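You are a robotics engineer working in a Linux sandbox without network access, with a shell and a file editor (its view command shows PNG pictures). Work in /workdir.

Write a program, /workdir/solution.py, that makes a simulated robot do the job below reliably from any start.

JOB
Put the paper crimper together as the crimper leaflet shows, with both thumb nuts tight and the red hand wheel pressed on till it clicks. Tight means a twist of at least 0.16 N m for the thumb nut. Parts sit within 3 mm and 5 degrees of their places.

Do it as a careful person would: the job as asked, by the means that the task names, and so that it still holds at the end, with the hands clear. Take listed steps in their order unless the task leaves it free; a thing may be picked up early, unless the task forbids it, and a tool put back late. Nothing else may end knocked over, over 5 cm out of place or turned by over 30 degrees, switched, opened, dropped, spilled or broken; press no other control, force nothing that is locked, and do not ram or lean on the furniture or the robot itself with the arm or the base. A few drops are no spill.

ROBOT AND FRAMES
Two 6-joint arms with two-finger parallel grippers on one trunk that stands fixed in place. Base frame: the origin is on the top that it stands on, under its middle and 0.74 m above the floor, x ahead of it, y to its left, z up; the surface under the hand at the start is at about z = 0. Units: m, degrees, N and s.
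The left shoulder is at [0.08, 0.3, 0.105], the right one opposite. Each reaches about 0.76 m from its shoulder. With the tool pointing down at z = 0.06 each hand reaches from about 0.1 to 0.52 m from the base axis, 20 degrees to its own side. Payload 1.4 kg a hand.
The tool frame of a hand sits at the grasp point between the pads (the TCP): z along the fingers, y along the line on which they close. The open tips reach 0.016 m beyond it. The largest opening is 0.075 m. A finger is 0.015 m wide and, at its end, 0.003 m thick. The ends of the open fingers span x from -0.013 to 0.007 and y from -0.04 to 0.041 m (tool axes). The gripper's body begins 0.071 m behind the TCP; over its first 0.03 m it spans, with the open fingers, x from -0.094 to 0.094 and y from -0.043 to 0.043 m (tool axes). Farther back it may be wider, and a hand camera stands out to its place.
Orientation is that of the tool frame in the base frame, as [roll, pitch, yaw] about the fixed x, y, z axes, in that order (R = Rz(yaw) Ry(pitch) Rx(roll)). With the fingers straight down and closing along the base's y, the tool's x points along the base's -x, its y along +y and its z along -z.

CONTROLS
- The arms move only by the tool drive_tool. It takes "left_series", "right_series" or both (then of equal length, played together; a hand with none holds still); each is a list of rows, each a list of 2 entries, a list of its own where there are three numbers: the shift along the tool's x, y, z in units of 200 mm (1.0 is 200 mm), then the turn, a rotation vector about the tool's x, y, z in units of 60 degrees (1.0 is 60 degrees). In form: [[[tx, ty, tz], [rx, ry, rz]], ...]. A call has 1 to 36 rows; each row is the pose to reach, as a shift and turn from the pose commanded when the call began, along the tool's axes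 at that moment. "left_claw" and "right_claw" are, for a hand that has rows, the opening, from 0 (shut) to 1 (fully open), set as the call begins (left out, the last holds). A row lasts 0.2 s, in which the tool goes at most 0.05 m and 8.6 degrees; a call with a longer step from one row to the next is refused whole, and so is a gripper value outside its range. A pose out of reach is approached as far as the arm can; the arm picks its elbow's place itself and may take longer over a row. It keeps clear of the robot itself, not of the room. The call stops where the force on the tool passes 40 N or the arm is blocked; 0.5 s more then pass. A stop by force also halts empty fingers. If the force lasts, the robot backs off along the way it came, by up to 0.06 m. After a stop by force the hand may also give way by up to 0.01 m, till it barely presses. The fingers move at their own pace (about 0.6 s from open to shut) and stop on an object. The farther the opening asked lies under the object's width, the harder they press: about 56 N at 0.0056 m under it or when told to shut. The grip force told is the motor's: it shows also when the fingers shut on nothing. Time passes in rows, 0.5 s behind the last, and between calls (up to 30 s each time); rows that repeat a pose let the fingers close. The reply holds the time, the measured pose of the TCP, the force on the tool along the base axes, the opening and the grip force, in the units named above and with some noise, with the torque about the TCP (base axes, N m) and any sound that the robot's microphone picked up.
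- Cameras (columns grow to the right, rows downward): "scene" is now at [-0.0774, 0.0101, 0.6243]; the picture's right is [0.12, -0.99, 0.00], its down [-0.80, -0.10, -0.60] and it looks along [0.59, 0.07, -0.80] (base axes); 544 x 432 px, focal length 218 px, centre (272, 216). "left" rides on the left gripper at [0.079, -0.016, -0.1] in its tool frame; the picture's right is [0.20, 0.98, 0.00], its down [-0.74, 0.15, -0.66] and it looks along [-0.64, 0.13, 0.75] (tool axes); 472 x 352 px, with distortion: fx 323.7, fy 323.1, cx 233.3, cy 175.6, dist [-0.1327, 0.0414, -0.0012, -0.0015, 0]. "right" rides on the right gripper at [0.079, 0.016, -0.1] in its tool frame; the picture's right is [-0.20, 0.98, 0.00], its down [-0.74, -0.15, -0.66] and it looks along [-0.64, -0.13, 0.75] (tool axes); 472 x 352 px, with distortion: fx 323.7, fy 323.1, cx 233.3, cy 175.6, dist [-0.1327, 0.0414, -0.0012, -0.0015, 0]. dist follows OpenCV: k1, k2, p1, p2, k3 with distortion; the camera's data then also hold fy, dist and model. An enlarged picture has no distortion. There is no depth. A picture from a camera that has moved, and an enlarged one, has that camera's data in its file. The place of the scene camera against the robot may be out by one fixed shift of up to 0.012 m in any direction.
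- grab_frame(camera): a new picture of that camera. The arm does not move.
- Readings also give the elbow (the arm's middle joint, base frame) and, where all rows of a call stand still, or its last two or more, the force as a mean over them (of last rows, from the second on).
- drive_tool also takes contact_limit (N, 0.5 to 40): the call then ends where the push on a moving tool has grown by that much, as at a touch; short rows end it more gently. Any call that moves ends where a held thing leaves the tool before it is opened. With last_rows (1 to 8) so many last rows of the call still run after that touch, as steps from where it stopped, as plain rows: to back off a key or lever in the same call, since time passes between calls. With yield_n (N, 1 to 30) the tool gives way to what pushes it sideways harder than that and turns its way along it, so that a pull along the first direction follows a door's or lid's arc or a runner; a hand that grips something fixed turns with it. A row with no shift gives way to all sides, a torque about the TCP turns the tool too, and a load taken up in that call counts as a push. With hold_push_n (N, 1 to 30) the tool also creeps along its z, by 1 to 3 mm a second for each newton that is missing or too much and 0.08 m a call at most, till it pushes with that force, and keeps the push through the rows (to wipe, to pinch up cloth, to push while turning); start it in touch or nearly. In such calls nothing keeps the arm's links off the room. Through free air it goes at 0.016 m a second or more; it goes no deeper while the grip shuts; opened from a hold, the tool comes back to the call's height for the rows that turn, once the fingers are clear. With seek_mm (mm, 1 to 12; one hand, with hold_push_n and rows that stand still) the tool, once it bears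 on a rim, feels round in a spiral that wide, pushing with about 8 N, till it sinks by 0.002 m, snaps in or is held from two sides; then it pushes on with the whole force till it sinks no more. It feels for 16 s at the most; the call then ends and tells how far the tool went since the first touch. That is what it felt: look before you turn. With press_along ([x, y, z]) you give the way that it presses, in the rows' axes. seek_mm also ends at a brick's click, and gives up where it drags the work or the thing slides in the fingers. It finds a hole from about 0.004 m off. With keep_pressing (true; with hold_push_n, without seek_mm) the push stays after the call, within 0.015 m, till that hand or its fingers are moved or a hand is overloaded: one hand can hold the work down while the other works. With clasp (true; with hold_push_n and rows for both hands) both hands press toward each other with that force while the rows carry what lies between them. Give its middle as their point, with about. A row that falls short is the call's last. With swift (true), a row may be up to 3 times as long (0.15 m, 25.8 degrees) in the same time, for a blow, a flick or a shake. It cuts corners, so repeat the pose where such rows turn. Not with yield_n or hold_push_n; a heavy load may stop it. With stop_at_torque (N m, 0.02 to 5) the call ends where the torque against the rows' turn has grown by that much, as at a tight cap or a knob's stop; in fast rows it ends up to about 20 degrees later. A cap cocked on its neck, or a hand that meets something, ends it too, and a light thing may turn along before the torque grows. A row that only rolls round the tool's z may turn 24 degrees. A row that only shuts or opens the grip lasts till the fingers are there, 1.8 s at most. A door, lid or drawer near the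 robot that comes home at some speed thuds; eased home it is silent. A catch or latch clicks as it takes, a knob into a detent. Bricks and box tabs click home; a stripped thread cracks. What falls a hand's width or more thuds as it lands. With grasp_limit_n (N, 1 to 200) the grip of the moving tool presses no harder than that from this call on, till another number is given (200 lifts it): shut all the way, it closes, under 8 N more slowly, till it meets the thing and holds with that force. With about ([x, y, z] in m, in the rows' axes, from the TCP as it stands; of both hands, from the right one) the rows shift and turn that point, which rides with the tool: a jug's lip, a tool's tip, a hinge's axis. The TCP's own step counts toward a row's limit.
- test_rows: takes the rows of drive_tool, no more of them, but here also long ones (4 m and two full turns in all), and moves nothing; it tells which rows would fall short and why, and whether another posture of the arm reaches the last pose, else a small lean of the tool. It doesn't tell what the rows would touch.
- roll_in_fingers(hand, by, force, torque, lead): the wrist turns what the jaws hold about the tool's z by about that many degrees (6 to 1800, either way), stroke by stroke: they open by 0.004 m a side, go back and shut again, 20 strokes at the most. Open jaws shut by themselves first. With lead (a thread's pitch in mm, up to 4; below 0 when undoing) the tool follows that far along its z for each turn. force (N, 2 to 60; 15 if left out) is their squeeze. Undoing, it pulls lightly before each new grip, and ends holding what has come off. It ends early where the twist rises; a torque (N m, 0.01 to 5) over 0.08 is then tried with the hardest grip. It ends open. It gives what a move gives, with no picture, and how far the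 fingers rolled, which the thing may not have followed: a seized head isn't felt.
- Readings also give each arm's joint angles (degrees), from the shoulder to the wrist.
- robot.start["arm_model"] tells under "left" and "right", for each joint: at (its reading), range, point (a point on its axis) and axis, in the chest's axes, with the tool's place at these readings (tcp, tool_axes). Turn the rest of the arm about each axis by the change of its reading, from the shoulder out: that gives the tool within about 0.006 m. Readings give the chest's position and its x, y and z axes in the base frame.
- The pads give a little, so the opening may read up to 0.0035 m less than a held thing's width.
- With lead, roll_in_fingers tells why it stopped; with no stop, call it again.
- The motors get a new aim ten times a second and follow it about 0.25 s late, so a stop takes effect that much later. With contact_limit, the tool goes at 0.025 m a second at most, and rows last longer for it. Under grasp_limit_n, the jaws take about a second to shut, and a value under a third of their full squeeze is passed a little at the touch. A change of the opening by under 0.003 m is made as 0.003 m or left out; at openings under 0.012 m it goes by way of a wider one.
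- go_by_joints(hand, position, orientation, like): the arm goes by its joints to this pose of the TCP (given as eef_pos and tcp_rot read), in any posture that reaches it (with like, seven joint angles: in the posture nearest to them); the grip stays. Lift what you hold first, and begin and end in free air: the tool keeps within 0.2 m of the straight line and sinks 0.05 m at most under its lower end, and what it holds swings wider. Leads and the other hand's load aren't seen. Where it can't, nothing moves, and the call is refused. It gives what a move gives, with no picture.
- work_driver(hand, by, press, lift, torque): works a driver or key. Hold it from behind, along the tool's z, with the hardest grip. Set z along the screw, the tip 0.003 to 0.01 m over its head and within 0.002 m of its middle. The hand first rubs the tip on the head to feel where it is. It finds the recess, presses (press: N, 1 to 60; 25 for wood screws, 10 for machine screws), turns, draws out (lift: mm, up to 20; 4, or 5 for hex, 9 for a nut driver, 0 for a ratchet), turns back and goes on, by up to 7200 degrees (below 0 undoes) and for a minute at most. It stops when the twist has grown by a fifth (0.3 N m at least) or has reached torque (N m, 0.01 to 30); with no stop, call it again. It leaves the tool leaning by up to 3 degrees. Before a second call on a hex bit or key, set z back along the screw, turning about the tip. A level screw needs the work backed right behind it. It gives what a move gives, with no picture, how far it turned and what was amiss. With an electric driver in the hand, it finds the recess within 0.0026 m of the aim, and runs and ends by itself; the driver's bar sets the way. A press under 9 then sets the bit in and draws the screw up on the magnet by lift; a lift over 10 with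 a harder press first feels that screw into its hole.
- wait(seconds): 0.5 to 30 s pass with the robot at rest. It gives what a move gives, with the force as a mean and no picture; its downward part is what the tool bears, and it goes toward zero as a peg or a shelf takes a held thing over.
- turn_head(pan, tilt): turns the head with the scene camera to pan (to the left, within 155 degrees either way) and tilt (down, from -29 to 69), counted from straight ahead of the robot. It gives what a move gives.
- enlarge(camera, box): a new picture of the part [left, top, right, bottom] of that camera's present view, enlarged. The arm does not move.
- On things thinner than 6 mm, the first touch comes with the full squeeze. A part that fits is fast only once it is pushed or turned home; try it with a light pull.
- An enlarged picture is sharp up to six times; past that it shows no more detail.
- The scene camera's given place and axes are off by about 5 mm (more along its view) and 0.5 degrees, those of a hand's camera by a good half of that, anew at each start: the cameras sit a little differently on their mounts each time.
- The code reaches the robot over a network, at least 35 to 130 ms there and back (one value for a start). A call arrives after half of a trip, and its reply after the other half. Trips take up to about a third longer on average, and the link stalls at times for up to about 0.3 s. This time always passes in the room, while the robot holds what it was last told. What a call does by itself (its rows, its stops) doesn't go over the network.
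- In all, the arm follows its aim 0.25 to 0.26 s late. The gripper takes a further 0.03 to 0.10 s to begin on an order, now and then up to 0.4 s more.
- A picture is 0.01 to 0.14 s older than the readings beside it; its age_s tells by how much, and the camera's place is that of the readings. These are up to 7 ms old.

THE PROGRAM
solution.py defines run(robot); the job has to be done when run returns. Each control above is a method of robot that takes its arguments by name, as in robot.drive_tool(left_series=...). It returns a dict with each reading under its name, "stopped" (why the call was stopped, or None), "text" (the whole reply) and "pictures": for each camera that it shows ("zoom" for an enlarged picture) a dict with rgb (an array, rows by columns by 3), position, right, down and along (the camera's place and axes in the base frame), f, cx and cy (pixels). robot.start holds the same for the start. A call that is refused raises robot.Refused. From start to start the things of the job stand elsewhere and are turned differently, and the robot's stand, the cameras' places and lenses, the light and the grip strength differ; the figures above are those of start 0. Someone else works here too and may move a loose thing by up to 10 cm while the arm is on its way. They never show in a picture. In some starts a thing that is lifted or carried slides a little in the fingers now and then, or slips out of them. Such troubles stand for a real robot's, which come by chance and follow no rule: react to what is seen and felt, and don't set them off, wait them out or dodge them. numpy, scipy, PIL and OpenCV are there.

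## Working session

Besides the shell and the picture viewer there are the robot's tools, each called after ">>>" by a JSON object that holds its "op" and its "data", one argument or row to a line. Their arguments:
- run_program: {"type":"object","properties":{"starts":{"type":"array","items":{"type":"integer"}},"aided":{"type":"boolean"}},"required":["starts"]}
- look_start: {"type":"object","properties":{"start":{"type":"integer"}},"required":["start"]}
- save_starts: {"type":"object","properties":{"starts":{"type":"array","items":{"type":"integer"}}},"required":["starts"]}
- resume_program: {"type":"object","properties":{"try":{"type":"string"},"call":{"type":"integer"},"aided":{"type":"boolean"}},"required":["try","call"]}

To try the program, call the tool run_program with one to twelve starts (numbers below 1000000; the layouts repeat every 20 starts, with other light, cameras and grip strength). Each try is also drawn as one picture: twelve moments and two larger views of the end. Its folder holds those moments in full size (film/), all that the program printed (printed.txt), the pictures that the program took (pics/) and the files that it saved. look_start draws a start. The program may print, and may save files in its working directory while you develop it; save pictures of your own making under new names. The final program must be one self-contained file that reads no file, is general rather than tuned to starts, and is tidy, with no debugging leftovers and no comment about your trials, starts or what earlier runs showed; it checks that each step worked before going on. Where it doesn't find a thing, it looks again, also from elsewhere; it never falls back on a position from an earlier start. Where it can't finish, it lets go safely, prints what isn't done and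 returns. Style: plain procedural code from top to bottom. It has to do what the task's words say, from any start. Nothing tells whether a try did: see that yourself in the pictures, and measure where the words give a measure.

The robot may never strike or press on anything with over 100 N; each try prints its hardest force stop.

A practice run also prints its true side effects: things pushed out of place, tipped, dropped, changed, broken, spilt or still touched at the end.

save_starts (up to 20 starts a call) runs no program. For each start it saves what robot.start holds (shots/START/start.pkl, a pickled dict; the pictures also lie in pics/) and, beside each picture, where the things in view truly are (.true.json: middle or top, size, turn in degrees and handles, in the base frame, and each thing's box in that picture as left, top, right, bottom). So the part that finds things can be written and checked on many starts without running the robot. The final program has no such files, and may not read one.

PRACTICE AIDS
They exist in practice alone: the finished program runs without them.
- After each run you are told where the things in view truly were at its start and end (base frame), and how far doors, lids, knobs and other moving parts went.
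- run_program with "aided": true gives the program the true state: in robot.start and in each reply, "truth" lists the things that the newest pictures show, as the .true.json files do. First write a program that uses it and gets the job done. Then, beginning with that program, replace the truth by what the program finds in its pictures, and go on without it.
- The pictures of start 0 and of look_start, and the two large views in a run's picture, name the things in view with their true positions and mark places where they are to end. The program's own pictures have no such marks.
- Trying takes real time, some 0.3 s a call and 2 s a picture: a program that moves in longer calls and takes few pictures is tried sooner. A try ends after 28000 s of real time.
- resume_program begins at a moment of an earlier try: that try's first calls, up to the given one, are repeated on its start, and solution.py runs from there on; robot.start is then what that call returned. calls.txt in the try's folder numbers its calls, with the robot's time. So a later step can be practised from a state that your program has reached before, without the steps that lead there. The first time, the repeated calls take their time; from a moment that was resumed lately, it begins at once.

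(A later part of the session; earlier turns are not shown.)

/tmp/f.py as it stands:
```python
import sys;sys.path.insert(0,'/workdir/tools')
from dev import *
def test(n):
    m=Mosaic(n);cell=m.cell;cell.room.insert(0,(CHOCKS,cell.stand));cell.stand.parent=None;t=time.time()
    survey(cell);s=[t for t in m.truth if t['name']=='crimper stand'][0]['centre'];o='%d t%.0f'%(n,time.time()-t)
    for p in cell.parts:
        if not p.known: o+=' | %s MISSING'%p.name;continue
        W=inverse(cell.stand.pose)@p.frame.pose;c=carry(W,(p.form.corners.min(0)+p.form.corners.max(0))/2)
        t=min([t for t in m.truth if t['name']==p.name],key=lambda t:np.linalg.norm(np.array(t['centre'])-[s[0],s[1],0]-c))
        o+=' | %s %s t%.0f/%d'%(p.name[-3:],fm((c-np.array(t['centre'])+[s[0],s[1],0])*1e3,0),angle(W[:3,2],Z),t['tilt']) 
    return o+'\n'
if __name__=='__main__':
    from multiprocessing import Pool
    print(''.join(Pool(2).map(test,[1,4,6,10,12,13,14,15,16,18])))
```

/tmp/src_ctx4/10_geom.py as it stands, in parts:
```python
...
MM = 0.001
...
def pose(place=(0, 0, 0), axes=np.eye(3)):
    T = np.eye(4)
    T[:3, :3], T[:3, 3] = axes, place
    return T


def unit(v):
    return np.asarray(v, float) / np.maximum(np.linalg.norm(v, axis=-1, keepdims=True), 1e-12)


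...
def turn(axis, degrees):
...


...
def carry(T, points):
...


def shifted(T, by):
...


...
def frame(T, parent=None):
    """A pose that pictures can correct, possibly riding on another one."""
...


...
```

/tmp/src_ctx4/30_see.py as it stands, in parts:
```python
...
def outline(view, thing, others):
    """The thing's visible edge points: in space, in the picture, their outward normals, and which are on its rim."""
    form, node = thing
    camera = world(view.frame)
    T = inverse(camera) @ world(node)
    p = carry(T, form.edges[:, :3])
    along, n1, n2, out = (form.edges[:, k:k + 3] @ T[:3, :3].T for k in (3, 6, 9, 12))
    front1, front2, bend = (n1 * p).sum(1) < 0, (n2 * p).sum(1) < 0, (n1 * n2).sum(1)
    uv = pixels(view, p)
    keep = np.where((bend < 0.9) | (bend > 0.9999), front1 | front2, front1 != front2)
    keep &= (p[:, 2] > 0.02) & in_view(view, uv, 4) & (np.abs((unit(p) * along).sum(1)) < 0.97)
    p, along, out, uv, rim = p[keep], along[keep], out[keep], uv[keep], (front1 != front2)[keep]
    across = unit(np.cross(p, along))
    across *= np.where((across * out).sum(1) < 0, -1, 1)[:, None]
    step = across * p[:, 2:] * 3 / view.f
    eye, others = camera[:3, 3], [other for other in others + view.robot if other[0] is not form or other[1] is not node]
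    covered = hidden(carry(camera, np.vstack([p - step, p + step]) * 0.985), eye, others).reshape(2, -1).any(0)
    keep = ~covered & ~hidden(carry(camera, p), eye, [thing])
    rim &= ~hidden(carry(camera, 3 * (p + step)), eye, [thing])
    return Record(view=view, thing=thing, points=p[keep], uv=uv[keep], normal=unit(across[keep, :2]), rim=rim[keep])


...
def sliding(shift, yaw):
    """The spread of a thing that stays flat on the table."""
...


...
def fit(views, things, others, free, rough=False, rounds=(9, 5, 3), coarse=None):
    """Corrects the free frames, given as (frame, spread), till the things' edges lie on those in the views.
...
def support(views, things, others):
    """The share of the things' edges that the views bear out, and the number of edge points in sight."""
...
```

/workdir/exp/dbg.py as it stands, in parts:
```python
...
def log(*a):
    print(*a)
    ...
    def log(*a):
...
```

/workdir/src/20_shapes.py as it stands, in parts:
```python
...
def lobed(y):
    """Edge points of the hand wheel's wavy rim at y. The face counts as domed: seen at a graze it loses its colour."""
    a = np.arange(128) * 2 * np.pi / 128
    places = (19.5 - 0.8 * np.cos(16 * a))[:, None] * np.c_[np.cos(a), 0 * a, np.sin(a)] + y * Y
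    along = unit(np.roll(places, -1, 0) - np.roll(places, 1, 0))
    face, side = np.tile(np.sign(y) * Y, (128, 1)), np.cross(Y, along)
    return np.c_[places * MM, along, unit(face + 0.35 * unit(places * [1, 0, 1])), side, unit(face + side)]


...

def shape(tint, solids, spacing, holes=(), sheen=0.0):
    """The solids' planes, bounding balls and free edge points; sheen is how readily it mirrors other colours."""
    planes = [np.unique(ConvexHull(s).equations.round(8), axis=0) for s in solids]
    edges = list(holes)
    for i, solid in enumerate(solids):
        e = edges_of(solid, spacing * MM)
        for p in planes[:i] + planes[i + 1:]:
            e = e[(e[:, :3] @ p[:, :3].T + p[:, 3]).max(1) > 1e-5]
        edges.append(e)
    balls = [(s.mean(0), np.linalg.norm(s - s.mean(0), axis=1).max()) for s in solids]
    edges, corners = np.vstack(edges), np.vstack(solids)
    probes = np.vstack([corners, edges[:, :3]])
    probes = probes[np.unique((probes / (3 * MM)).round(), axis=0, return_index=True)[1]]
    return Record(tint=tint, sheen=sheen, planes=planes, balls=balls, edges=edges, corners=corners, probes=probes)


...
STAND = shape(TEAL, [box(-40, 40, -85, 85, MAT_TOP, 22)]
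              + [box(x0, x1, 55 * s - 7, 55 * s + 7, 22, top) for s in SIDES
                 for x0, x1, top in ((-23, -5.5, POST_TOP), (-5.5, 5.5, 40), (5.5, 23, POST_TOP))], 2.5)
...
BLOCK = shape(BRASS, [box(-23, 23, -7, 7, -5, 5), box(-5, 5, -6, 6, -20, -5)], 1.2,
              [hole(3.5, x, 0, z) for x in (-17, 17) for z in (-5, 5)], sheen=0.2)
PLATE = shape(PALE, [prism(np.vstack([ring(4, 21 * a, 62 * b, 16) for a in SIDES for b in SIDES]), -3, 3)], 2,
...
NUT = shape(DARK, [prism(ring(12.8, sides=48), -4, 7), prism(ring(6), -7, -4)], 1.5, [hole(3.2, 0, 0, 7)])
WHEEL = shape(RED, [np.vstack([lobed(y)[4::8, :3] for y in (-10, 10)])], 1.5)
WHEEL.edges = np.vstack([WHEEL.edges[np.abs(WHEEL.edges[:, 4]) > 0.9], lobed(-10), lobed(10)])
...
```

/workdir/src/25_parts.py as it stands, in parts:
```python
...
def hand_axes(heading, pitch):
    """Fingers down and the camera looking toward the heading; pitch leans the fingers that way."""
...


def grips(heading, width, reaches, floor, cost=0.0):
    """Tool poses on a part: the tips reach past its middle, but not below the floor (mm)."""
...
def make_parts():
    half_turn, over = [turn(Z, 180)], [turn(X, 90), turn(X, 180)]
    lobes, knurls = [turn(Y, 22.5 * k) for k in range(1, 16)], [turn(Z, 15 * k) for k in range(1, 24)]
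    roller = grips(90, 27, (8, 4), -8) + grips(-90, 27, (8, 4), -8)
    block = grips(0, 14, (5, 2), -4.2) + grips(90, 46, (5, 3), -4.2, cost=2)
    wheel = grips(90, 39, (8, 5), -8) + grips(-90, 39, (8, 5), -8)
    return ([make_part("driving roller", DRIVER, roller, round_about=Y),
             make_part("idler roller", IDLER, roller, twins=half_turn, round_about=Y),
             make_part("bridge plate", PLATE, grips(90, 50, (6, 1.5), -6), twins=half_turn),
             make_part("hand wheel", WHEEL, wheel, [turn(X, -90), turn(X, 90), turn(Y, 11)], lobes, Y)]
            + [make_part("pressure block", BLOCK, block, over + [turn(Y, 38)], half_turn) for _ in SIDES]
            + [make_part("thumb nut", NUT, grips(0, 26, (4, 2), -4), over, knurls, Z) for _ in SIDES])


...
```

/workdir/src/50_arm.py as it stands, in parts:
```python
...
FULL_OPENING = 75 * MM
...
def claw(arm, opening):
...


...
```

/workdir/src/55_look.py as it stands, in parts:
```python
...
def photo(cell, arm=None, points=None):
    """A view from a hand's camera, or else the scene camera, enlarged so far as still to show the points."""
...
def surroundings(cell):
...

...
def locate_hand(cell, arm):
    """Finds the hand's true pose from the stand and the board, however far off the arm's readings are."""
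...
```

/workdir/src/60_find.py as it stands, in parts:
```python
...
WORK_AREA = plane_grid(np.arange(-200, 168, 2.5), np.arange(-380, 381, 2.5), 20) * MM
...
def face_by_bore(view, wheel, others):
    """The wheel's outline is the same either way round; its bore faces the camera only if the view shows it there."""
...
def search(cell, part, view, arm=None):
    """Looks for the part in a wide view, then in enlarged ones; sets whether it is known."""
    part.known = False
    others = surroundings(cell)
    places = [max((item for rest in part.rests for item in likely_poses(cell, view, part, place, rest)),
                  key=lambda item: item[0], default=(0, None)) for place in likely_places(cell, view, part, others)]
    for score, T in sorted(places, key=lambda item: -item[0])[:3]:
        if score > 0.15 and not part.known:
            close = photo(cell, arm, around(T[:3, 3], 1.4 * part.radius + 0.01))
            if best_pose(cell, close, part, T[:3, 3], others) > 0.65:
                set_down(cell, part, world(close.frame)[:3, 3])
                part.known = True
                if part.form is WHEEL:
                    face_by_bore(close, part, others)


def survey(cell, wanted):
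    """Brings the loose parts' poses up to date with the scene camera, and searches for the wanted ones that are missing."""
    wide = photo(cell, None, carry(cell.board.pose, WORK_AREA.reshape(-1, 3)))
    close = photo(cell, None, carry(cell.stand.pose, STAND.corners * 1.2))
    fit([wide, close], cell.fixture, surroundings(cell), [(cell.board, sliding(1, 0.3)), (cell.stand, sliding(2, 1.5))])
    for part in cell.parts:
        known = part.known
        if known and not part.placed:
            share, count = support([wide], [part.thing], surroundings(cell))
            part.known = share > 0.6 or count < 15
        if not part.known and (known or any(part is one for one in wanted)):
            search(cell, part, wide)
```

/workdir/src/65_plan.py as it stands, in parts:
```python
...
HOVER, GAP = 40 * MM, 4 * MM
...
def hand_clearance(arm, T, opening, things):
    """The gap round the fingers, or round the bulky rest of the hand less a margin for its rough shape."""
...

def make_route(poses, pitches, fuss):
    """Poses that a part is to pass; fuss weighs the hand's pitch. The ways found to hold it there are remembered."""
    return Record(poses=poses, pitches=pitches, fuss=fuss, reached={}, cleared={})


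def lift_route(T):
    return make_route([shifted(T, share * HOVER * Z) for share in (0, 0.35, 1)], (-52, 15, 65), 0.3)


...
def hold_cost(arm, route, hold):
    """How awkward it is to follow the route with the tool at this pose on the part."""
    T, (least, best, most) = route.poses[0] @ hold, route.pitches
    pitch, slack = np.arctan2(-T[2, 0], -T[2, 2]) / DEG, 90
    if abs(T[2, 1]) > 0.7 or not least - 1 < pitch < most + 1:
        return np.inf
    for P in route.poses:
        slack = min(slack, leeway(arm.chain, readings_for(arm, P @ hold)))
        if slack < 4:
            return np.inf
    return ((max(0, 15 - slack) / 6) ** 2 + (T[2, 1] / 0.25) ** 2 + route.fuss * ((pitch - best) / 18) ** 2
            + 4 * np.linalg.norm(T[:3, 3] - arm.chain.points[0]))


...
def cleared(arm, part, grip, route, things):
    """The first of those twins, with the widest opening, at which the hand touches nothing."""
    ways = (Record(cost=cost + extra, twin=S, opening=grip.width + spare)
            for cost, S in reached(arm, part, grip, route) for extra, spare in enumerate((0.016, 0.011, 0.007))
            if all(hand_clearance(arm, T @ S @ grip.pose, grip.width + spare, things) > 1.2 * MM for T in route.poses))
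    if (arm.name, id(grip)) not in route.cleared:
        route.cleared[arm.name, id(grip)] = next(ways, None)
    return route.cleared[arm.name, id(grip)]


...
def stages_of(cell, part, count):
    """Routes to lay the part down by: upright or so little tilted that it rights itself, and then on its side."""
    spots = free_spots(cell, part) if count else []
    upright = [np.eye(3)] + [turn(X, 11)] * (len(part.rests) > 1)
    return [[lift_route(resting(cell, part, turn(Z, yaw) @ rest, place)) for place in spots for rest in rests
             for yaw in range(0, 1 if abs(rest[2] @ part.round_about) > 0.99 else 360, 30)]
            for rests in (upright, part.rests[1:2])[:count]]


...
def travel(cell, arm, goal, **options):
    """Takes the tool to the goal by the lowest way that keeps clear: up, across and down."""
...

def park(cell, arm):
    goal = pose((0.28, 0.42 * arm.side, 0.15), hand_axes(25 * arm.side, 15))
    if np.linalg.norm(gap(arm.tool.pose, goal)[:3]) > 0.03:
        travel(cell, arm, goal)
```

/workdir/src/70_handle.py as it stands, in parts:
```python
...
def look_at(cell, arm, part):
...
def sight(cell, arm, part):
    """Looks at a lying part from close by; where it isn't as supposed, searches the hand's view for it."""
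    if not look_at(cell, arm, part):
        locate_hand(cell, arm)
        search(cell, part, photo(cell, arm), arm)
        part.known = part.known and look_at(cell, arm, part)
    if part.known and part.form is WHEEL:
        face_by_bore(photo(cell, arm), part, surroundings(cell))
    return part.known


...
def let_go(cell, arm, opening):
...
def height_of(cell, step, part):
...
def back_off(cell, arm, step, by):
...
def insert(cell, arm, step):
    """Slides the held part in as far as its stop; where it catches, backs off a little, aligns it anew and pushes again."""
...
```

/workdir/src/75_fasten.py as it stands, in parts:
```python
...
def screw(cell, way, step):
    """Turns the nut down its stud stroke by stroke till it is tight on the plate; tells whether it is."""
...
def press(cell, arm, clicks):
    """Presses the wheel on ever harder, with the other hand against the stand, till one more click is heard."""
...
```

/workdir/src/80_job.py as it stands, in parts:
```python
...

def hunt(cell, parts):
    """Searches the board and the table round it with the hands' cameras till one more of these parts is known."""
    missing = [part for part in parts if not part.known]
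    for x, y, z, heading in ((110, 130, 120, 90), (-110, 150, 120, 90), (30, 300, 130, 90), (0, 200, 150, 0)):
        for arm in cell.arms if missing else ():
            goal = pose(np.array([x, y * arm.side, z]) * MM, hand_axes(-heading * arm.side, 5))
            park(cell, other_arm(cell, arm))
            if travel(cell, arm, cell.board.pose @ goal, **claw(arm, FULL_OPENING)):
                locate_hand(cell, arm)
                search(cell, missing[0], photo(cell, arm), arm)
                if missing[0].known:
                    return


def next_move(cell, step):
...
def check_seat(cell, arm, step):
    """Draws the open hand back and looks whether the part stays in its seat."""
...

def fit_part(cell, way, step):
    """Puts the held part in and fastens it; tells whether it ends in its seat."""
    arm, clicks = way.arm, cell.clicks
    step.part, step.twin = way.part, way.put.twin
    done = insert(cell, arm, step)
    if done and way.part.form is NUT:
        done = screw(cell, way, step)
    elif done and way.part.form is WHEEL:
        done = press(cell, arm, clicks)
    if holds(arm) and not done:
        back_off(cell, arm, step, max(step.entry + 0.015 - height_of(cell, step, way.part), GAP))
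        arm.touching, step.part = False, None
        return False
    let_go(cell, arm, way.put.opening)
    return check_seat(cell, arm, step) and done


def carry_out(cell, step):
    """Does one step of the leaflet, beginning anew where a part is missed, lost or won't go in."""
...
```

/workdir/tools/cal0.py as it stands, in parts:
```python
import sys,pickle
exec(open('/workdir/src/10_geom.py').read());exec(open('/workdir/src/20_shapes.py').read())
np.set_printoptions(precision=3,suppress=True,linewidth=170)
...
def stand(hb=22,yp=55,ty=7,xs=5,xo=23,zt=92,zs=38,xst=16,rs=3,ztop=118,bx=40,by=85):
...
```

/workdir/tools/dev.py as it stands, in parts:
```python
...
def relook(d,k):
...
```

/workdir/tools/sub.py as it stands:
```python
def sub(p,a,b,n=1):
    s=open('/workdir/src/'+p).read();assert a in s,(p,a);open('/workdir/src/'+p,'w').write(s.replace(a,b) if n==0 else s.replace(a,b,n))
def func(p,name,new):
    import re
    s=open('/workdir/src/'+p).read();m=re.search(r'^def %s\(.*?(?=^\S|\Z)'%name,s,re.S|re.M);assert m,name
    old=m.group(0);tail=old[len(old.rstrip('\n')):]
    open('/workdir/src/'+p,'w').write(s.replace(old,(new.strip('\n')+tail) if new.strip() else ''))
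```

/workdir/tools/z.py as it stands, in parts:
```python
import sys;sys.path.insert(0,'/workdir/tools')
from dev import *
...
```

View /workdir/view/a.png

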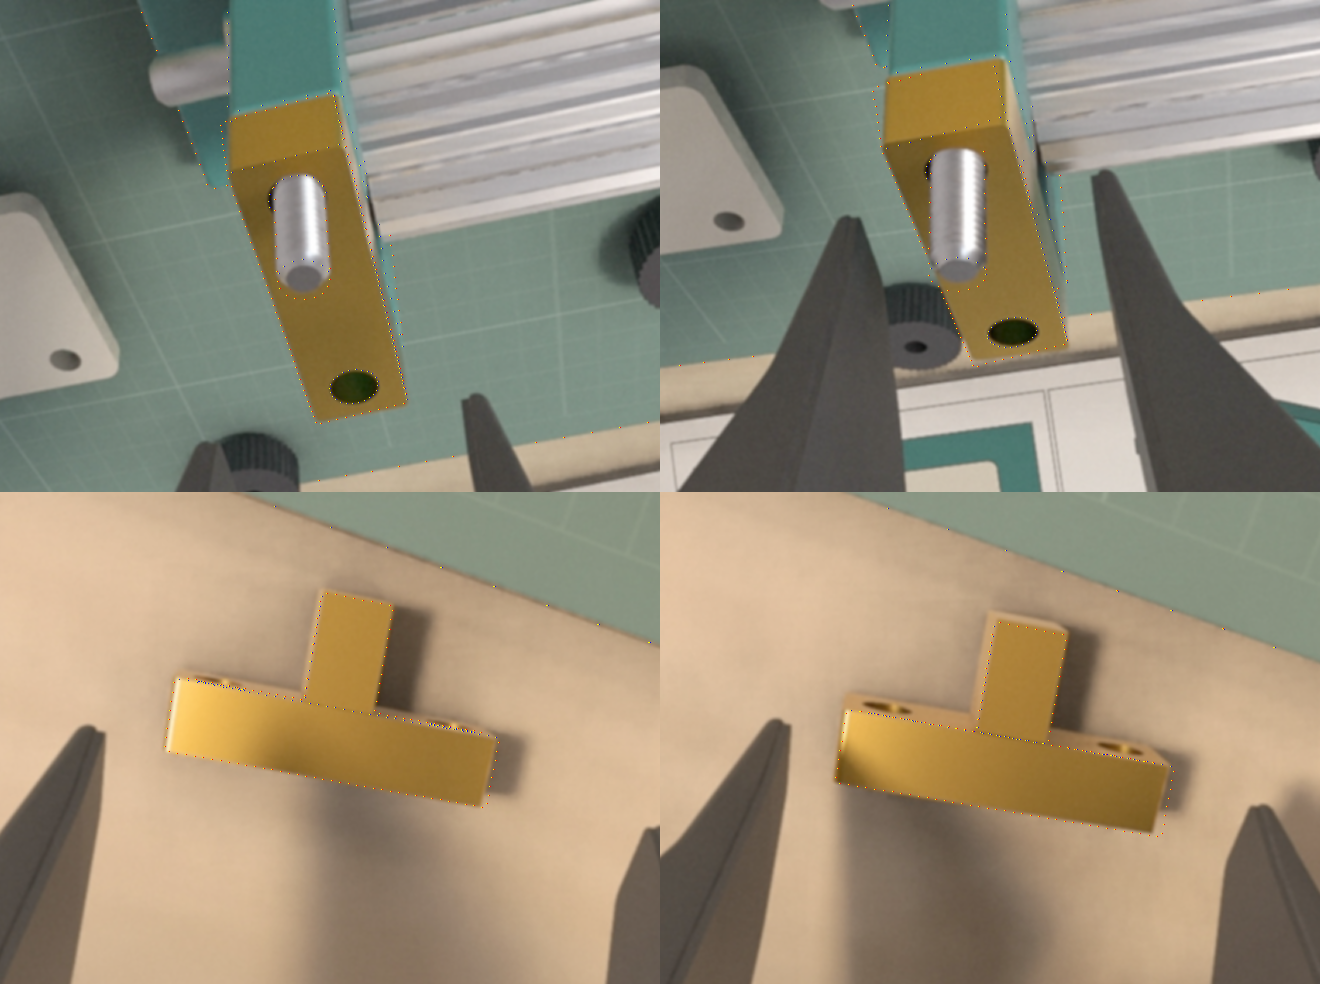

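```bash
cd /workdir && export OMP_NUM_THREADS=1 OPENBLAS_NUM_THREADS=1 && cat > /tmp/c.py <<'EOF'
import sys;sys.path.insert(0,'/workdir/tools')
from dev import *
for g in (0,.25,.35,.45):
    BLOCK.graze=g;print(g)
    for d,ks in(('025_start0',(36,40,45,46,47,48,50)),('025_start12',(21,22,24))):
        for k in ks: relook(d,k)
EOF
python3 - <<'EOF'
import sys;sys.path.insert(0,'/workdir/tools')
from sub import *
sub('20_shapes.py','''The face counts as domed: seen at a graze it loses its colour."""''','"""');sub('20_shapes.py','at y. """','at y."""')
sub('20_shapes.py','unit(face + 0.35 * unit(places * [1, 0, 1]))','face')
sub('20_shapes.py','''def shape(tint, solids, spacing, holes=(), sheen=0.0):
    """The solids' planes, bounding balls and free edge points; sheen is how readily it mirrors other colours."""''','''def shape(tint, solids, spacing, holes=(), sheen=0.0, graze=0.0):
    """The solids' planes, bounding balls and free edge points.

    Sheen is how readily it mirrors other colours; graze is the sine of the angle below which its faces mirror alone.
    """''')
sub('20_shapes.py','sheen=sheen, planes','sheen=sheen, graze=graze, planes')
sub('20_shapes.py','for z in (-5, 5)], sheen=0.2)','for z in (-5, 5)], sheen=0.2, graze=0.33)')
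sub('20_shapes.py','for y in (-10, 10)])], 1.5)','for y in (-10, 10)])], 1.5, graze=0.33)')
sub('30_see.py','''    front1, front2, bend = (n1 * p).sum(1) < 0, (n2 * p).sum(1) < 0, (n1 * n2).sum(1)
''','''    facing, bend = -(np.stack([n1, n2]) * unit(p)).sum(2), (n1 * n2).sum(1)
    front1, front2 = facing > 0
''')
sub('30_see.py','front1 | front2, front1 != front2)','facing.max(0) > form.graze, front1 != front2)')
EOF
python3 /tmp/c.py | cut -c6-
```

```text
t0 36 press ok 0.96/125 0.94/142 0.99/84 0.95/423 dT [-0.4 -0.1 -0.2 -0.1 -0.0 -0.1] dP [0.5 -0.1 -0.3 0.2 -0.2 0.0] at [-0.8 55.8 98.7 0.1 -0.5 0.2]
t0 40 press ok 0.87/240 0.90/240 0.93/120 0.90/441 dT [0.2 0.1 -0.2 0.0 -0.0 0.0] dP [0.1 0.0 -0.1 0.3 -0.1 -0.0] at [-79.8 -146.8 29.5 -1.0 -0.3 34.0]
t0 45 press ok 0.97/161 0.93/166 0.84/72 0.92/418 dT [0.0 -0.0 -0.1 0.0 -0.0 -0.0] dP [-0.0 0.0 0.0 0.0 -0.0 -0.0] at [0.2 -55.2 126.8 -0.4 -0.1 0.0]
t0 46 press ok 0.93/123 0.94/140 0.81/62 0.85/321 dT [-0.1 -0.9 -0.4 0.1 0.2 -0.1] dP [0.4 -0.1 -0.3 -0.0 -0.1 0.1] at [0.7 -55.4 98.2 0.2 -0.3 -0.0]
t0 47 press ok 1.00/202 0.98/208 0.91/104 0.82/377 dT [0.0 -0.6 -0.3 -0.0 0.1 -0.1] dP [0.5 -0.7 -0.4 -4.6 0.1 -0.1] at [0.5 -55.7 98.3 -4.6 0.1 -0.1]
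t0 48 press ok 0.98/192 0.96/205 0.98/42 0.78/396 dT [-0.5 0.7 0.4 0.1 0.0 0.1] dP [0.9 -0.4 -0.8 -2.6 -0.5 0.0] at [1.3 -56.3 97.5 -7.4 -0.4 -0.0]
t0 50 press ok 0.94/155 0.96/157 0.99/79 0.73/368 dT [-0.0 -1.0 -0.5 -0.0 0.1 -0.1] dP [0.4 -0.7 -0.7 -6.4 -0.4 0.1] at [1.8 -56.4 97.1 -8.7 -0.9 -0.1]
12 21 press ok 0.94/205 0.95/205 0.00/0 0.99/153 dT [-1.5 -1.8 0.5 -0.1 0.1 -0.2] dP [0.4 -0.8 0.1 -3.8 0.6 3.1] at [-121.5 -113.8 6.3 67.8 -62.4 -62.6]
12 22 press ok 0.96/194 0.95/194 0.00/0 1.00/105 dT [0.3 0.2 -0.2 0.1 -0.0 0.0] dP [0.2 -0.2 1.0 -5.7 -0.0 2.8] at [-122.6 -114.1 6.2 61.5 -60.0 -62.8]
12 24 press ok 1.00/262 0.99/262 0.00/0 1.00/24 dT [1.2 -0.2 -0.3 -0.0 -0.0 0.1] dP [0.5 -0.4 0.6 0.0 -0.0 0.1] at [-133.2 35.5 6.1 71.5 -65.8 -66.2]

t0 36 press ok 0.96/107 1.00/116 0.99/84 0.95/423 dT [-0.4 -0.1 -0.2 -0.0 -0.0 -0.1] dP [0.4 -0.0 -0.3 0.4 -0.3 -0.0] at [-0.8 55.8 98.8 0.3 -0.6 0.2]
t0 40 press ok 0.98/181 1.00/181 0.95/96 0.90/442 dT [0.2 0.1 -0.2 0.0 -0.0 0.0] dP [-0.1 0.2 0.1 1.6 0.0 0.1] at [-80.1 -146.7 29.7 0.2 0.2 34.1]
t0 45 press ok 0.98/129 0.99/134 0.88/43 0.92/418 dT [0.0 0.0 -0.1 0.0 -0.0 -0.0] dP [-0.0 0.1 0.0 0.3 0.0 0.0] at [0.1 -55.1 126.8 -0.1 -0.1 0.1]
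t0 46 press ok 0.98/103 1.00/119 0.90/37 0.86/321 dT [-0.1 -0.9 -0.4 0.1 0.2 -0.2] dP [0.3 -0.0 -0.2 0.1 -0.1 0.1] at [0.6 -55.4 98.3 0.3 -0.3 -0.0]
t0 47 press ok 1.00/157 1.00/164 0.97/70 0.86/349 dT [-0.0 -0.5 -0.3 -0.0 0.1 -0.1] dP [0.1 -0.1 0.0 0.5 0.2 0.0] at [0.1 -55.2 98.7 0.5 0.2 0.0]
t0 48 press ok 0.99/150 1.00/162 0.95/27 0.83/368 dT [-0.4 0.7 0.4 0.1 -0.0 0.1] dP [0.2 0.2 -0.0 2.9 -0.2 0.1] at [0.6 -55.6 98.3 -1.8 -0.2 0.0]
t0 50 press ok 0.99/146 1.00/155 0.97/49 0.79/338 dT [-0.0 -0.9 -0.5 -0.0 0.1 -0.1] dP [-0.6 0.3 0.2 1.5 0.2 0.1] at [0.7 -55.4 97.9 -0.8 -0.3 -0.0]
12 21 press ok 0.96/124 0.98/124 0.00/0 0.99/153 dT [-1.5 -1.8 0.4 -0.1 0.1 -0.2] dP [-0.3 -0.4 -0.4 -0.2 -0.0 -1.2] at [-121.1 -113.0 6.7 73.3 -63.0 -64.8]
12 22 press ok 0.99/124 0.99/124 0.00/0 1.00/105 dT [0.3 0.2 -0.2 0.0 0.0 0.0] dP [-0.6 -0.2 0.2 0.8 -0.5 -2.9] at [-121.9 -113.1 6.1 70.0 -61.9 -64.8]
12 24 press ok 1.00/250 1.00/250 0.00/0 1.00/24 dT [1.2 -0.2 -0.3 -0.0 -0.0 0.1] dP [0.5 -0.3 0.6 -0.0 -0.0 0.1] at [-133.2 35.5 6.1 71.6 -65.8 -66.2]

t0 36 press ok 0.96/107 1.00/116 0.99/84 0.95/423 dT [-0.4 -0.1 -0.2 -0.0 -0.0 -0.1] dP [0.4 -0.0 -0.3 0.4 -0.3 -0.0] at [-0.8 55.8 98.8 0.3 -0.6 0.2]
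t0 40 press ok 0.98/181 1.00/181 0.95/96 0.90/442 dT [0.2 0.1 -0.2 0.0 -0.0 0.0] dP [-0.1 0.2 0.1 1.6 0.0 0.1] at [-80.1 -146.7 29.7 0.2 0.2 34.1]
t0 45 press ok 0.98/129 0.99/134 0.88/43 0.92/418 dT [0.0 0.0 -0.1 0.0 -0.0 -0.0] dP [-0.0 0.1 0.0 0.3 0.0 0.0] at [0.1 -55.1 126.8 -0.1 -0.1 0.1]
t0 46 press ok 0.98/103 1.00/119 0.90/37 0.86/321 dT [-0.1 -0.9 -0.4 0.1 0.2 -0.2] dP [0.3 -0.0 -0.2 0.1 -0.1 0.1] at [0.6 -55.4 98.3 0.3 -0.3 -0.0]
t0 47 press ok 1.00/157 1.00/164 0.97/70 0.86/349 dT [-0.0 -0.5 -0.3 -0.0 0.1 -0.1] dP [0.1 -0.1 0.0 0.5 0.2 0.0] at [0.1 -55.2 98.7 0.5 0.2 0.0]
t0 48 press ok 0.99/150 1.00/162 0.95/27 0.83/368 dT [-0.4 0.7 0.4 0.1 -0.0 0.1] dP [0.2 0.2 -0.0 2.9 -0.2 0.1] at [0.6 -55.6 98.3 -1.8 -0.2 0.0]
t0 50 press ok 0.99/146 1.00/155 0.97/49 0.79/338 dT [-0.0 -0.9 -0.5 -0.0 0.1 -0.1] dP [-0.6 0.3 0.2 1.5 0.2 0.1] at [0.7 -55.4 97.9 -0.8 -0.3 -0.0]
12 21 press ok 0.96/124 0.98/124 0.00/0 0.99/153 dT [-1.5 -1.8 0.4 -0.1 0.1 -0.2] dP [-0.3 -0.4 -0.4 -0.2 -0.0 -1.2] at [-121.1 -113.0 6.7 73.3 -63.0 -64.8]
12 22 press ok 0.99/124 0.99/124 0.00/0 1.00/105 dT [0.3 0.2 -0.2 0.0 0.0 0.0] dP [-0.6 -0.2 0.2 0.8 -0.5 -2.9] at [-121.9 -113.1 6.1 70.0 -61.9 -64.8]
12 24 press ok 1.00/250 1.00/250 0.00/0 1.00/24 dT [1.2 -0.2 -0.3 -0.0 -0.0 0.1] dP [0.5 -0.3 0.6 -0.0 -0.0 0.1] at [-133.2 35.5 6.1 71.6 -65.8 -66.2]

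t0 36 press ok 0.96/107 1.00/116 0.99/84 0.95/423 dT [-0.4 -0.1 -0.2 -0.0 -0.0 -0.1] dP [0.4 -0.0 -0.3 0.4 -0.3 -0.0] at [-0.8 55.8 98.8 0.3 -0.6 0.2]
t0 40 press ok 0.98/181 1.00/181 0.95/96 0.90/442 dT [0.2 0.1 -0.2 0.0 -0.0 0.0] dP [-0.1 0.2 0.0 1.6 0.0 0.1] at [-80.0 -146.8 29.6 0.2 0.2 34.1]
t0 45 press ok 0.98/129 0.99/134 0.88/43 0.92/418 dT [0.0 0.0 -0.1 0.0 -0.0 -0.0] dP [-0.0 0.1 0.0 0.3 0.0 0.0] at [0.1 -55.1 126.8 -0.1 -0.1 0.1]
t0 46 press ok 0.98/103 1.00/119 0.90/37 0.86/321 dT [-0.1 -0.9 -0.4 0.1 0.2 -0.2] dP [0.3 -0.0 -0.2 0.1 -0.1 0.1] at [0.6 -55.4 98.3 0.3 -0.3 -0.0]
t0 47 press ok 1.00/157 1.00/164 0.97/70 0.86/349 dT [-0.0 -0.5 -0.3 -0.0 0.1 -0.1] dP [0.1 -0.1 0.0 0.5 0.2 0.0] at [0.1 -55.2 98.7 0.5 0.2 0.0]
t0 48 press ok 0.99/150 1.00/162 0.95/27 0.83/368 dT [-0.4 0.7 0.4 0.1 -0.0 0.1] dP [0.2 0.2 -0.0 2.9 -0.2 0.1] at [0.6 -55.6 98.3 -1.8 -0.2 0.0]
t0 50 press ok 0.99/146 1.00/155 0.97/49 0.79/338 dT [-0.0 -0.9 -0.5 -0.0 0.1 -0.1] dP [-0.6 0.3 0.2 1.5 0.2 0.1] at [0.7 -55.4 97.9 -0.8 -0.3 -0.0]
12 21 press ok 0.96/124 0.98/124 0.00/0 0.99/153 dT [-1.5 -1.8 0.4 -0.1 0.1 -0.2] dP [-0.3 -0.4 -0.4 -0.2 -0.0 -1.2] at [-121.1 -113.0 6.7 73.3 -63.0 -64.8]
12 22 press ok 0.99/124 0.99/124 0.00/0 1.00/105 dT [0.3 0.2 -0.2 0.0 0.0 0.0] dP [-0.6 -0.2 0.2 0.8 -0.5 -2.9] at [-121.9 -113.1 6.1 70.0 -61.9 -64.8]
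12 24 press ok 1.00/250 1.00/250 0.00/0 1.00/24 dT [1.2 -0.2 -0.3 -0.0 -0.0 0.1] dP [0.5 -0.3 0.6 -0.0 -0.0 0.1] at [-133.2 35.5 6.1 71.6 -65.8 -66.2]
```

```bash
cd /workdir && export OMP_NUM_THREADS=1 OPENBLAS_NUM_THREADS=1 && python3 - <<'EOF'
import sys;sys.path.insert(0,'/workdir/tools')
from sub import *
sub('25_parts.py','grips(90, 46, (5, 3), -4.2, cost=2)','grips(90, 46, (5, 3, 1), -4.2, cost=2)')
func('65_plan.py','make_route','''
def make_route(poses, pitches, fuss, doubt=0):
    """Poses that a part is to pass; fuss weighs the hand's pitch, and doubt (mm) widens the margins.

    The ways found to hold the part there are remembered.
    """
    return Record(poses=poses, pitches=pitches, fuss=fuss, doubt=doubt, reached={}, cleared={})
''')
func('65_plan.py','lift_route','''
def lift_route(T, doubt=0):
    return make_route([shifted(T, share * HOVER * Z) for share in (0, 0.35, 1)], (-52, 15, 65), 0.3, doubt)
''')
sub('65_plan.py','if slack < 4:','if slack < 3 + 2 * route.doubt:')
sub('65_plan.py','''            if all(hand_clearance(arm, T @ S @ grip.pose, grip.width + spare, things) > 1.2 * MM for T in route.poses))''',
'''            if all(hand_clearance(arm, T @ S @ grip.pose, grip.width + spare, things) > (1 + route.doubt) * MM
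                   for T in route.poses))''')
sub('65_plan.py','turn(Z, yaw) @ rest, place)) for place','turn(Z, yaw) @ rest, place), 1.5) for place')
func('60_find.py','survey','''
def survey(cell, wanted):
    """Brings the loose parts' poses up to date with the scene camera, and searches for the wanted ones that are missing."""
    wide = photo(cell, None, carry(cell.board.pose, WORK_AREA.reshape(-1, 3)))
    close = photo(cell, None, carry(cell.stand.pose, STAND.corners * 1.2))
    fit([wide, close], cell.fixture, surroundings(cell), [(cell.board, sliding(1, 0.3)), (cell.stand, sliding(2, 1.5))])
    for part in cell.parts:
        if part.known and not part.placed:
            before, (share, count) = part.frame.pose, support([wide], [part.thing], surroundings(cell))
            if share < 0.6 and count > 15 and not search(cell, part, wide):
                part.frame.pose, part.known = before, True
    for part in wanted:
        if not part.known:
            search(cell, part, wide)
''')
sub('60_find.py','''in enlarged ones; sets whether it is known."""''','''in enlarged ones; sets and tells whether it is known."""''')
sub('60_find.py','''                    face_by_bore(close, part, others)
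''','''                    face_by_bore(close, part, others)
    return part.known
''')
sub('70_handle.py','''        search(cell, part, photo(cell, arm), arm)
        part.known = part.known and look_at(cell, arm, part)''','''        part.known = search(cell, part, photo(cell, arm), arm) and look_at(cell, arm, part)''')
func('80_job.py','hunt','''
def hunt(cell, parts):
    """Searches the board and the table round it with the hands' cameras till these parts are known."""
    for x, y, z, heading in ((110, 130, 120, 90), (-110, 150, 120, 90), (30, 300, 130, 90), (0, 200, 150, 0)):
        for arm in cell.arms:
            missing = [part for part in parts if not part.known]
            goal = pose(np.array([x, y * arm.side, z]) * MM, hand_axes(-heading * arm.side, 5))
            if missing and travel(cell, arm, cell.board.pose @ goal, **claw(arm, FULL_OPENING)):
                locate_hand(cell, arm)
                view = photo(cell, arm)
                for part in missing:
                    search(cell, part, view, arm)
                park(cell, arm)
''')
sub('80_job.py','''            park(cell, arm)
    return found''','''            park(cell, arm)
        hunt(cell, cell.parts)
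    return found''')
func('80_job.py','fit_part','''
def fit_part(cell, way, step):
    """Puts the held part in and fastens it; tells whether it ends in its seat."""
    arm, part, clicks = way.arm, way.part, cell.clicks
    step.part, step.twin = part, way.put.twin
    done = insert(cell, arm, step)
    if done and part.form is NUT:
        done = screw(cell, way, step)
    elif done and part.form is WHEEL:
        done = press(cell, arm, clicks)
    if arm.held and not done:
        if arm.touching:
            back_off(cell, arm, step, max(step.entry + 0.015 - height_of(cell, step, part), GAP))
        arm.touching, step.part = False, None
        return False
    let_go(cell, arm, way.put.opening)
    return check_seat(cell, arm, step) and done
''')
EOF
./mk.sh e0; python3 /tmp/g.py 12 6 2>&1 | tail -30
```

```text
multiprocessing.pool.RemoteTraceback: 
"""
Traceback (most recent call last):
  File "/tmp/g.py", line 7, in test
    survey(cell);o=''
    ~~~~~~^^^^^^
TypeError: survey() missing 1 required positional argument: 'wanted'
"""

The above exception was the direct cause of the following exception:

Traceback (most recent call last):
  File "/tmp/g.py", line 22, in <module>
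    print(''.join(Pool(2).map(test,[int(a) for a in sys.argv[1:]])))
                  ~~~~~~~~~~~^^^^^^^^^^^^^^^^^^^^^^^^^^^^^^^^^^^^^
TypeError: survey() missing 1 required positional argument: 'wanted'
```

```bash
cd /workdir && export OMP_NUM_THREADS=1 OPENBLAS_NUM_THREADS=1 && sed -i 's/survey(cell)/survey(cell,cell.parts)/' /tmp/g.py /tmp/f.py; cp /tmp/g.py tools/plan_test.py; cp /tmp/f.py tools/find_test.py; python3 /tmp/g.py 12 6 14 15 2>&1 | grep -v roll | tail -30; cat > tools/s.sh <<'EOF'
#!/bin/bash
# summary of runs: tools/s.sh 026
for d in /workdir/runs/$1*; do echo "## $(basename $d): $(grep '^>>>' $d/log.txt | awk '{printf "%s ", ($(NF-3)=="True"?"":"FAIL") $(NF-2)}')"; grep -E 'False|FAIL|NONE|stage|^   !|hunt' $d/log.txt | grep -vE 'torque grew|^> hunt c[0-9]+ None cpu0' | cut -c1-${2:-150} | head -${3:-12}; done
EOF
chmod +x tools/s.sh
```

```text
    return list(map(*args))
  File "/tmp/g.py", line 7, in test
    survey(cell,cell.parts);o=''
    ~~~~~~^^^^^^^^^^^^^^^^^
  File "/workdir/src/60_find.py", line 122, in survey
    wide = photo(cell, None, carry(cell.board.pose, WORK_AREA.reshape(-1, 3)))
  File "/workdir/tools/dev.py", line 43, in photo
    v=_photo(*a);VIEWS.append(v);del VIEWS[:-3];return v
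  File "/workdir/src/55_look.py", line 26, in photo
    picture = call(cell, "enlarge", camera=name, box=corners)["pictures"]["zoom"]
              ~~~~^^^^^^^^^^^^^^^^^^^^^^^^^^^^^^^^^^^^^^^^^^^
  File "/workdir/src/50_arm.py", line 95, in call
    cell.clicks += any(sound in reply.get("text", "") for sound in ("snap", "click"))
    ^^^^^^^^^^^
AttributeError: 'types.SimpleNamespace' object has no attribute 'clicks'
"""

The above exception was the direct cause of the following exception:

Traceback (most recent call last):
  File "/tmp/g.py", line 22, in <module>
    print(''.join(Pool(2).map(test,[int(a) for a in sys.argv[1:]])))
                  ~~~~~~~~~~~^^^^^^^^^^^^^^^^^^^^^^^^^^^^^^^^^^^^^
AttributeError: 'types.SimpleNamespace' object has no attribute 'clicks'
```

>>> {"op": "run_program", "data": {
  "starts": [0,12,1,4]
}}

```text
start 0: the program ran to its end; ended at 1561 s after 774 calls; force stops 0; side effects: none; picture: runs/026_start0/film.png
truly, at the start (base frame, m): driving roller middle [0.265, 0.14, 0.024], turned 10.0 degrees; idler roller middle [0.327, 0.146, 0.024], turned -5.0 degrees; pressure block middle [0.225, -0.196, 0.023], turned -56.0 degrees; pressure block middle [0.231, -0.116, 0.023], turned 3.0 degrees; bridge plate middle [0.363, -0.236, 0.023], turned -90.0 degrees; thumb nut middle [0.446, -0.154, 0.017], turned -83.0 degrees; thumb nut middle [0.392, -0.035, 0.017], turned -144.0 degrees; hand wheel middle [0.404, 0.136, 0.03], turned -180.0 degrees; crimper project board middle [0.337, -0.05, 0.014], turned -90.0 degrees; crimper stand middle [0.305, -0.05, 0.064], turned -90.0 degrees; crimper leaflet middle [0.589, -0.053, 0.133], turned -87.0 degrees; purple scrapbook album middle [0.617, 0.525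, 0.048], turned -95.0 degrees; grey scrapbook album middle [0.617, 0.525, 0.016], turned -87.0 degrees; red twine spool middle [0.677, -0.58, 0.04], turned 90.0 degrees; green twine spool middle [0.637, -0.66, 0.04], turned 90.0 degrees
truly, at the end (base frame, m): driving roller middle [0.313, -0.056, 0.046], turned 11.0 degrees; idler roller middle [0.312, -0.046, 0.073], turned -169.0 degrees; bridge plate middle [0.312, -0.047, 0.107], turned -79.0 degrees; thumb nut middle [0.318, 0.01, 0.117], turned -39.0 degrees; thumb nut middle [0.305, -0.104, 0.117], turned 146.0 degrees; hand wheel middle [0.404, 0.135, 0.03], turned -180.0 degrees; purple scrapbook album middle [0.617, 0.525, 0.048], turned -95.0 degrees; grey scrapbook album middle [0.617, 0.525, 0.016], turned -87.0 degrees; crimper stand middle [0.311, -0.047, 0.064], turned -79.0 degrees; crimper project board middle [0.337, -0.051, 0.014], turned -90.0 degrees; green twine spool middle [0.637, -0.66, 0.04], turned 90.0 degrees; red twine spool middle [0.677, -0.58, 0.04], turned 90.0 degrees
>>> right thumb nut False c773 real 1764
Not done: right thumb nut, hand wheel.

start 12: the program ran to its end; ended at 430 s after 277 calls; force stops 0; side effects: none; picture: runs/026_start12/film.png
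truly, at the start (base frame, m): driving roller middle [0.265, 0.19, 0.024], turned 10.0 degrees; idler roller middle [0.327, 0.196, 0.024], turned -8.0 degrees; pressure block middle [0.192, -0.113, 0.007], turned -172.0 degrees; pressure block middle [0.18, 0.037, 0.007], turned -176.0 degrees; bridge plate middle [0.363, -0.186, 0.023], turned -90.0 degrees; thumb nut middle [0.445, -0.035, 0.017], turned -111.0 degrees; hand wheel middle [0.404, 0.186, 0.03], turned -180.0 degrees; crimper stand middle [0.305, 0.0, 0.064], turned -90.0 degrees; crimper project board middle [0.337, 0.0, 0.014], turned -90.0 degrees; crimper leaflet middle [0.58, 0.012, 0.133], turned -90.0 degrees; purple scrapbook album middle [0.617, 0.575, 0.048], turned -95.0 degrees; grey scrapbook album middle [0.617, 0.575, 0.016], turned -87.0 degrees; red twine spool middle [0.677, -0.53, 0.04], turned 90.0 degrees; green twine spool middle [0.637, -0.61, 0.04], turned 90.0 degrees
truly, at the end (base frame, m): driving roller middle [0.305, -0.009, 0.046], turned 0.0 degrees; idler roller middle [0.305, 0.001, 0.073], turned -113.0 degrees; pressure block middle [0.158, -0.11, 0.013], turned 9.0 degrees; bridge plate middle [0.363, -0.186, 0.023], turned -90.0 degrees; thumb nut middle [0.445, -0.035, 0.017], turned -111.0 degrees; hand wheel middle [0.404, 0.186, 0.03], turned -180.0 degrees; crimper stand middle [0.305, 0.0, 0.064], turned -90.0 degrees; purple scrapbook album middle [0.617, 0.575, 0.048], turned -95.0 degrees; grey scrapbook album middle [0.617, 0.575, 0.016], turned -87.0 degrees; crimper project board middle [0.337, 0.0, 0.014], turned -90.0 degrees
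>>> left pressure block False c277 real 328
Not done: left pressure block, right pressure block, bridge plate, left thumb nut, right thumb nut, hand wheel.

start 1: the program ran to its end; ended at 2677 s after 1492 calls; force stops 0; side effects: none; picture: runs/026_start1/film.png
truly, at the start (base frame, m): driving roller middle [0.265, 0.19, 0.024], turned 11.0 degrees; idler roller middle [0.327, 0.196, 0.024], turned -5.0 degrees; pressure block middle [0.309, -0.119, 0.022], turned 137.0 degrees; pressure block middle [0.223, -0.131, 0.023], turned -177.0 degrees; bridge plate middle [0.363, -0.186, 0.023], turned -90.0 degrees; thumb nut middle [0.429, -0.119, 0.017], turned 165.0 degrees; thumb nut middle [0.393, -0.008, 0.017], turned 139.0 degrees; hand wheel middle [0.404, 0.186, 0.03], turned -180.0 degrees; crimper leaflet middle [0.579, -0.055, 0.133], turned -89.0 degrees; crimper stand middle [0.305, 0.0, 0.064], turned -90.0 degrees; crimper project board middle [0.337, 0.0, 0.014], turned -90.0 degrees; purple scrapbook album middle [0.617, 0.575, 0.048], turned -95.0 degrees; grey scrapbook album middle [0.617, 0.575, 0.016], turned -87.0 degrees; red twine spool middle [0.677, -0.53, 0.04], turned 90.0 degrees; green twine spool middle [0.637, -0.61, 0.04], turned 90.0 degrees
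truly, at the end (base frame, m): driving roller middle [0.305, -0.011, 0.046], turned 0.0 degrees; idler roller middle [0.305, 0.0, 0.073], turned 180.0 degrees; bridge plate middle [0.306, 0.0, 0.107], turned -90.0 degrees; thumb nut middle [0.288, -0.055, 0.117], turned 156.0 degrees; thumb nut middle [0.322, 0.055, 0.117], turned 143.0 degrees; hand wheel middle [0.404, 0.186, 0.03], turned -180.0 degrees; purple scrapbook album middle [0.617, 0.575, 0.048], turned -95.0 degrees; grey scrapbook album middle [0.617, 0.575, 0.016], turned -87.0 degrees; green twine spool middle [0.637, -0.61, 0.04], turned 90.0 degrees; red twine spool middle [0.677, -0.53, 0.04], turned 90.0 degrees; crimper stand middle [0.305, 0.0, 0.064], turned -90.0 degrees; crimper project board middle [0.337, 0.0, 0.014], turned -90.0 degrees
>>> right thumb nut False c1491 real 1693
Not done: right thumb nut, hand wheel.

start 4: the program ran to its end; ended at 2396 s after 1676 calls; force stops 7, the hardest at 59 N; side effects: none; picture: runs/026_start4/film.png
truly, at the start (base frame, m): driving roller middle [0.265, 0.19, 0.024], turned 11.0 degrees; idler roller middle [0.327, 0.196, 0.024], turned -5.0 degrees; pressure block middle [0.202, -0.122, 0.013], turned 131.0 degrees; pressure block middle [0.246, -0.201, 0.024], turned -144.0 degrees; bridge plate middle [0.363, -0.186, 0.023], turned -90.0 degrees; thumb nut middle [0.446, 0.046, 0.017], turned -80.0 degrees; thumb nut middle [0.434, -0.156, 0.017], turned -99.0 degrees; hand wheel middle [0.404, 0.186, 0.03], turned -180.0 degrees; crimper leaflet middle [0.584, 0.051, 0.133], turned -92.0 degrees; crimper stand middle [0.305, 0.0, 0.064], turned -90.0 degrees; crimper project board middle [0.337,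 0.0, 0.014], turned -90.0 degrees; purple scrapbook album middle [0.617, 0.575, 0.048], turned -95.0 degrees; grey scrapbook album middle [0.617, 0.575, 0.016], turned -87.0 degrees; red twine spool middle [0.677, -0.53, 0.04], turned 90.0 degrees; green twine spool middle [0.637, -0.61, 0.04], turned 90.0 degrees
truly, at the end (base frame, m): driving roller middle [0.33, 0.0, 0.046], turned -10.0 degrees; idler roller middle [0.068, -0.01, 0.014], turned 20.0 degrees; pressure block middle [0.202, -0.122, 0.013], turned 131.0 degrees; pressure block middle [0.245, -0.2, 0.023], turned -142.0 degrees; bridge plate middle [0.364, -0.186, 0.023], turned -90.0 degrees; thumb nut middle [0.447, 0.046, 0.017], turned -81.0 degrees; thumb nut middle [0.435, -0.156, 0.017], turned -99.0 degrees; hand wheel middle [0.405, 0.186, 0.03], turned -180.0 degrees; purple scrapbook album middle [0.617, 0.575, 0.048], turned -95.0 degrees; grey scrapbook album middle [0.617, 0.575, 0.016], turned -87.0 degrees; green twine spool middle [0.637, -0.61, 0.04], turned 90.0 degrees; red twine spool middle [0.677, -0.53, 0.04], turned 90.0 degrees; crimper stand middle [0.333, 0.01, 0.064], turned -100.0 degrees; crimper project board middle [0.338, 0.0, 0.014], turned -90.0 degrees
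>>> idler roller False c1675 real 3683
Not done: idler roller, left pressure block, right pressure block, bridge plate, left thumb nut, right thumb nut, hand wheel.
```

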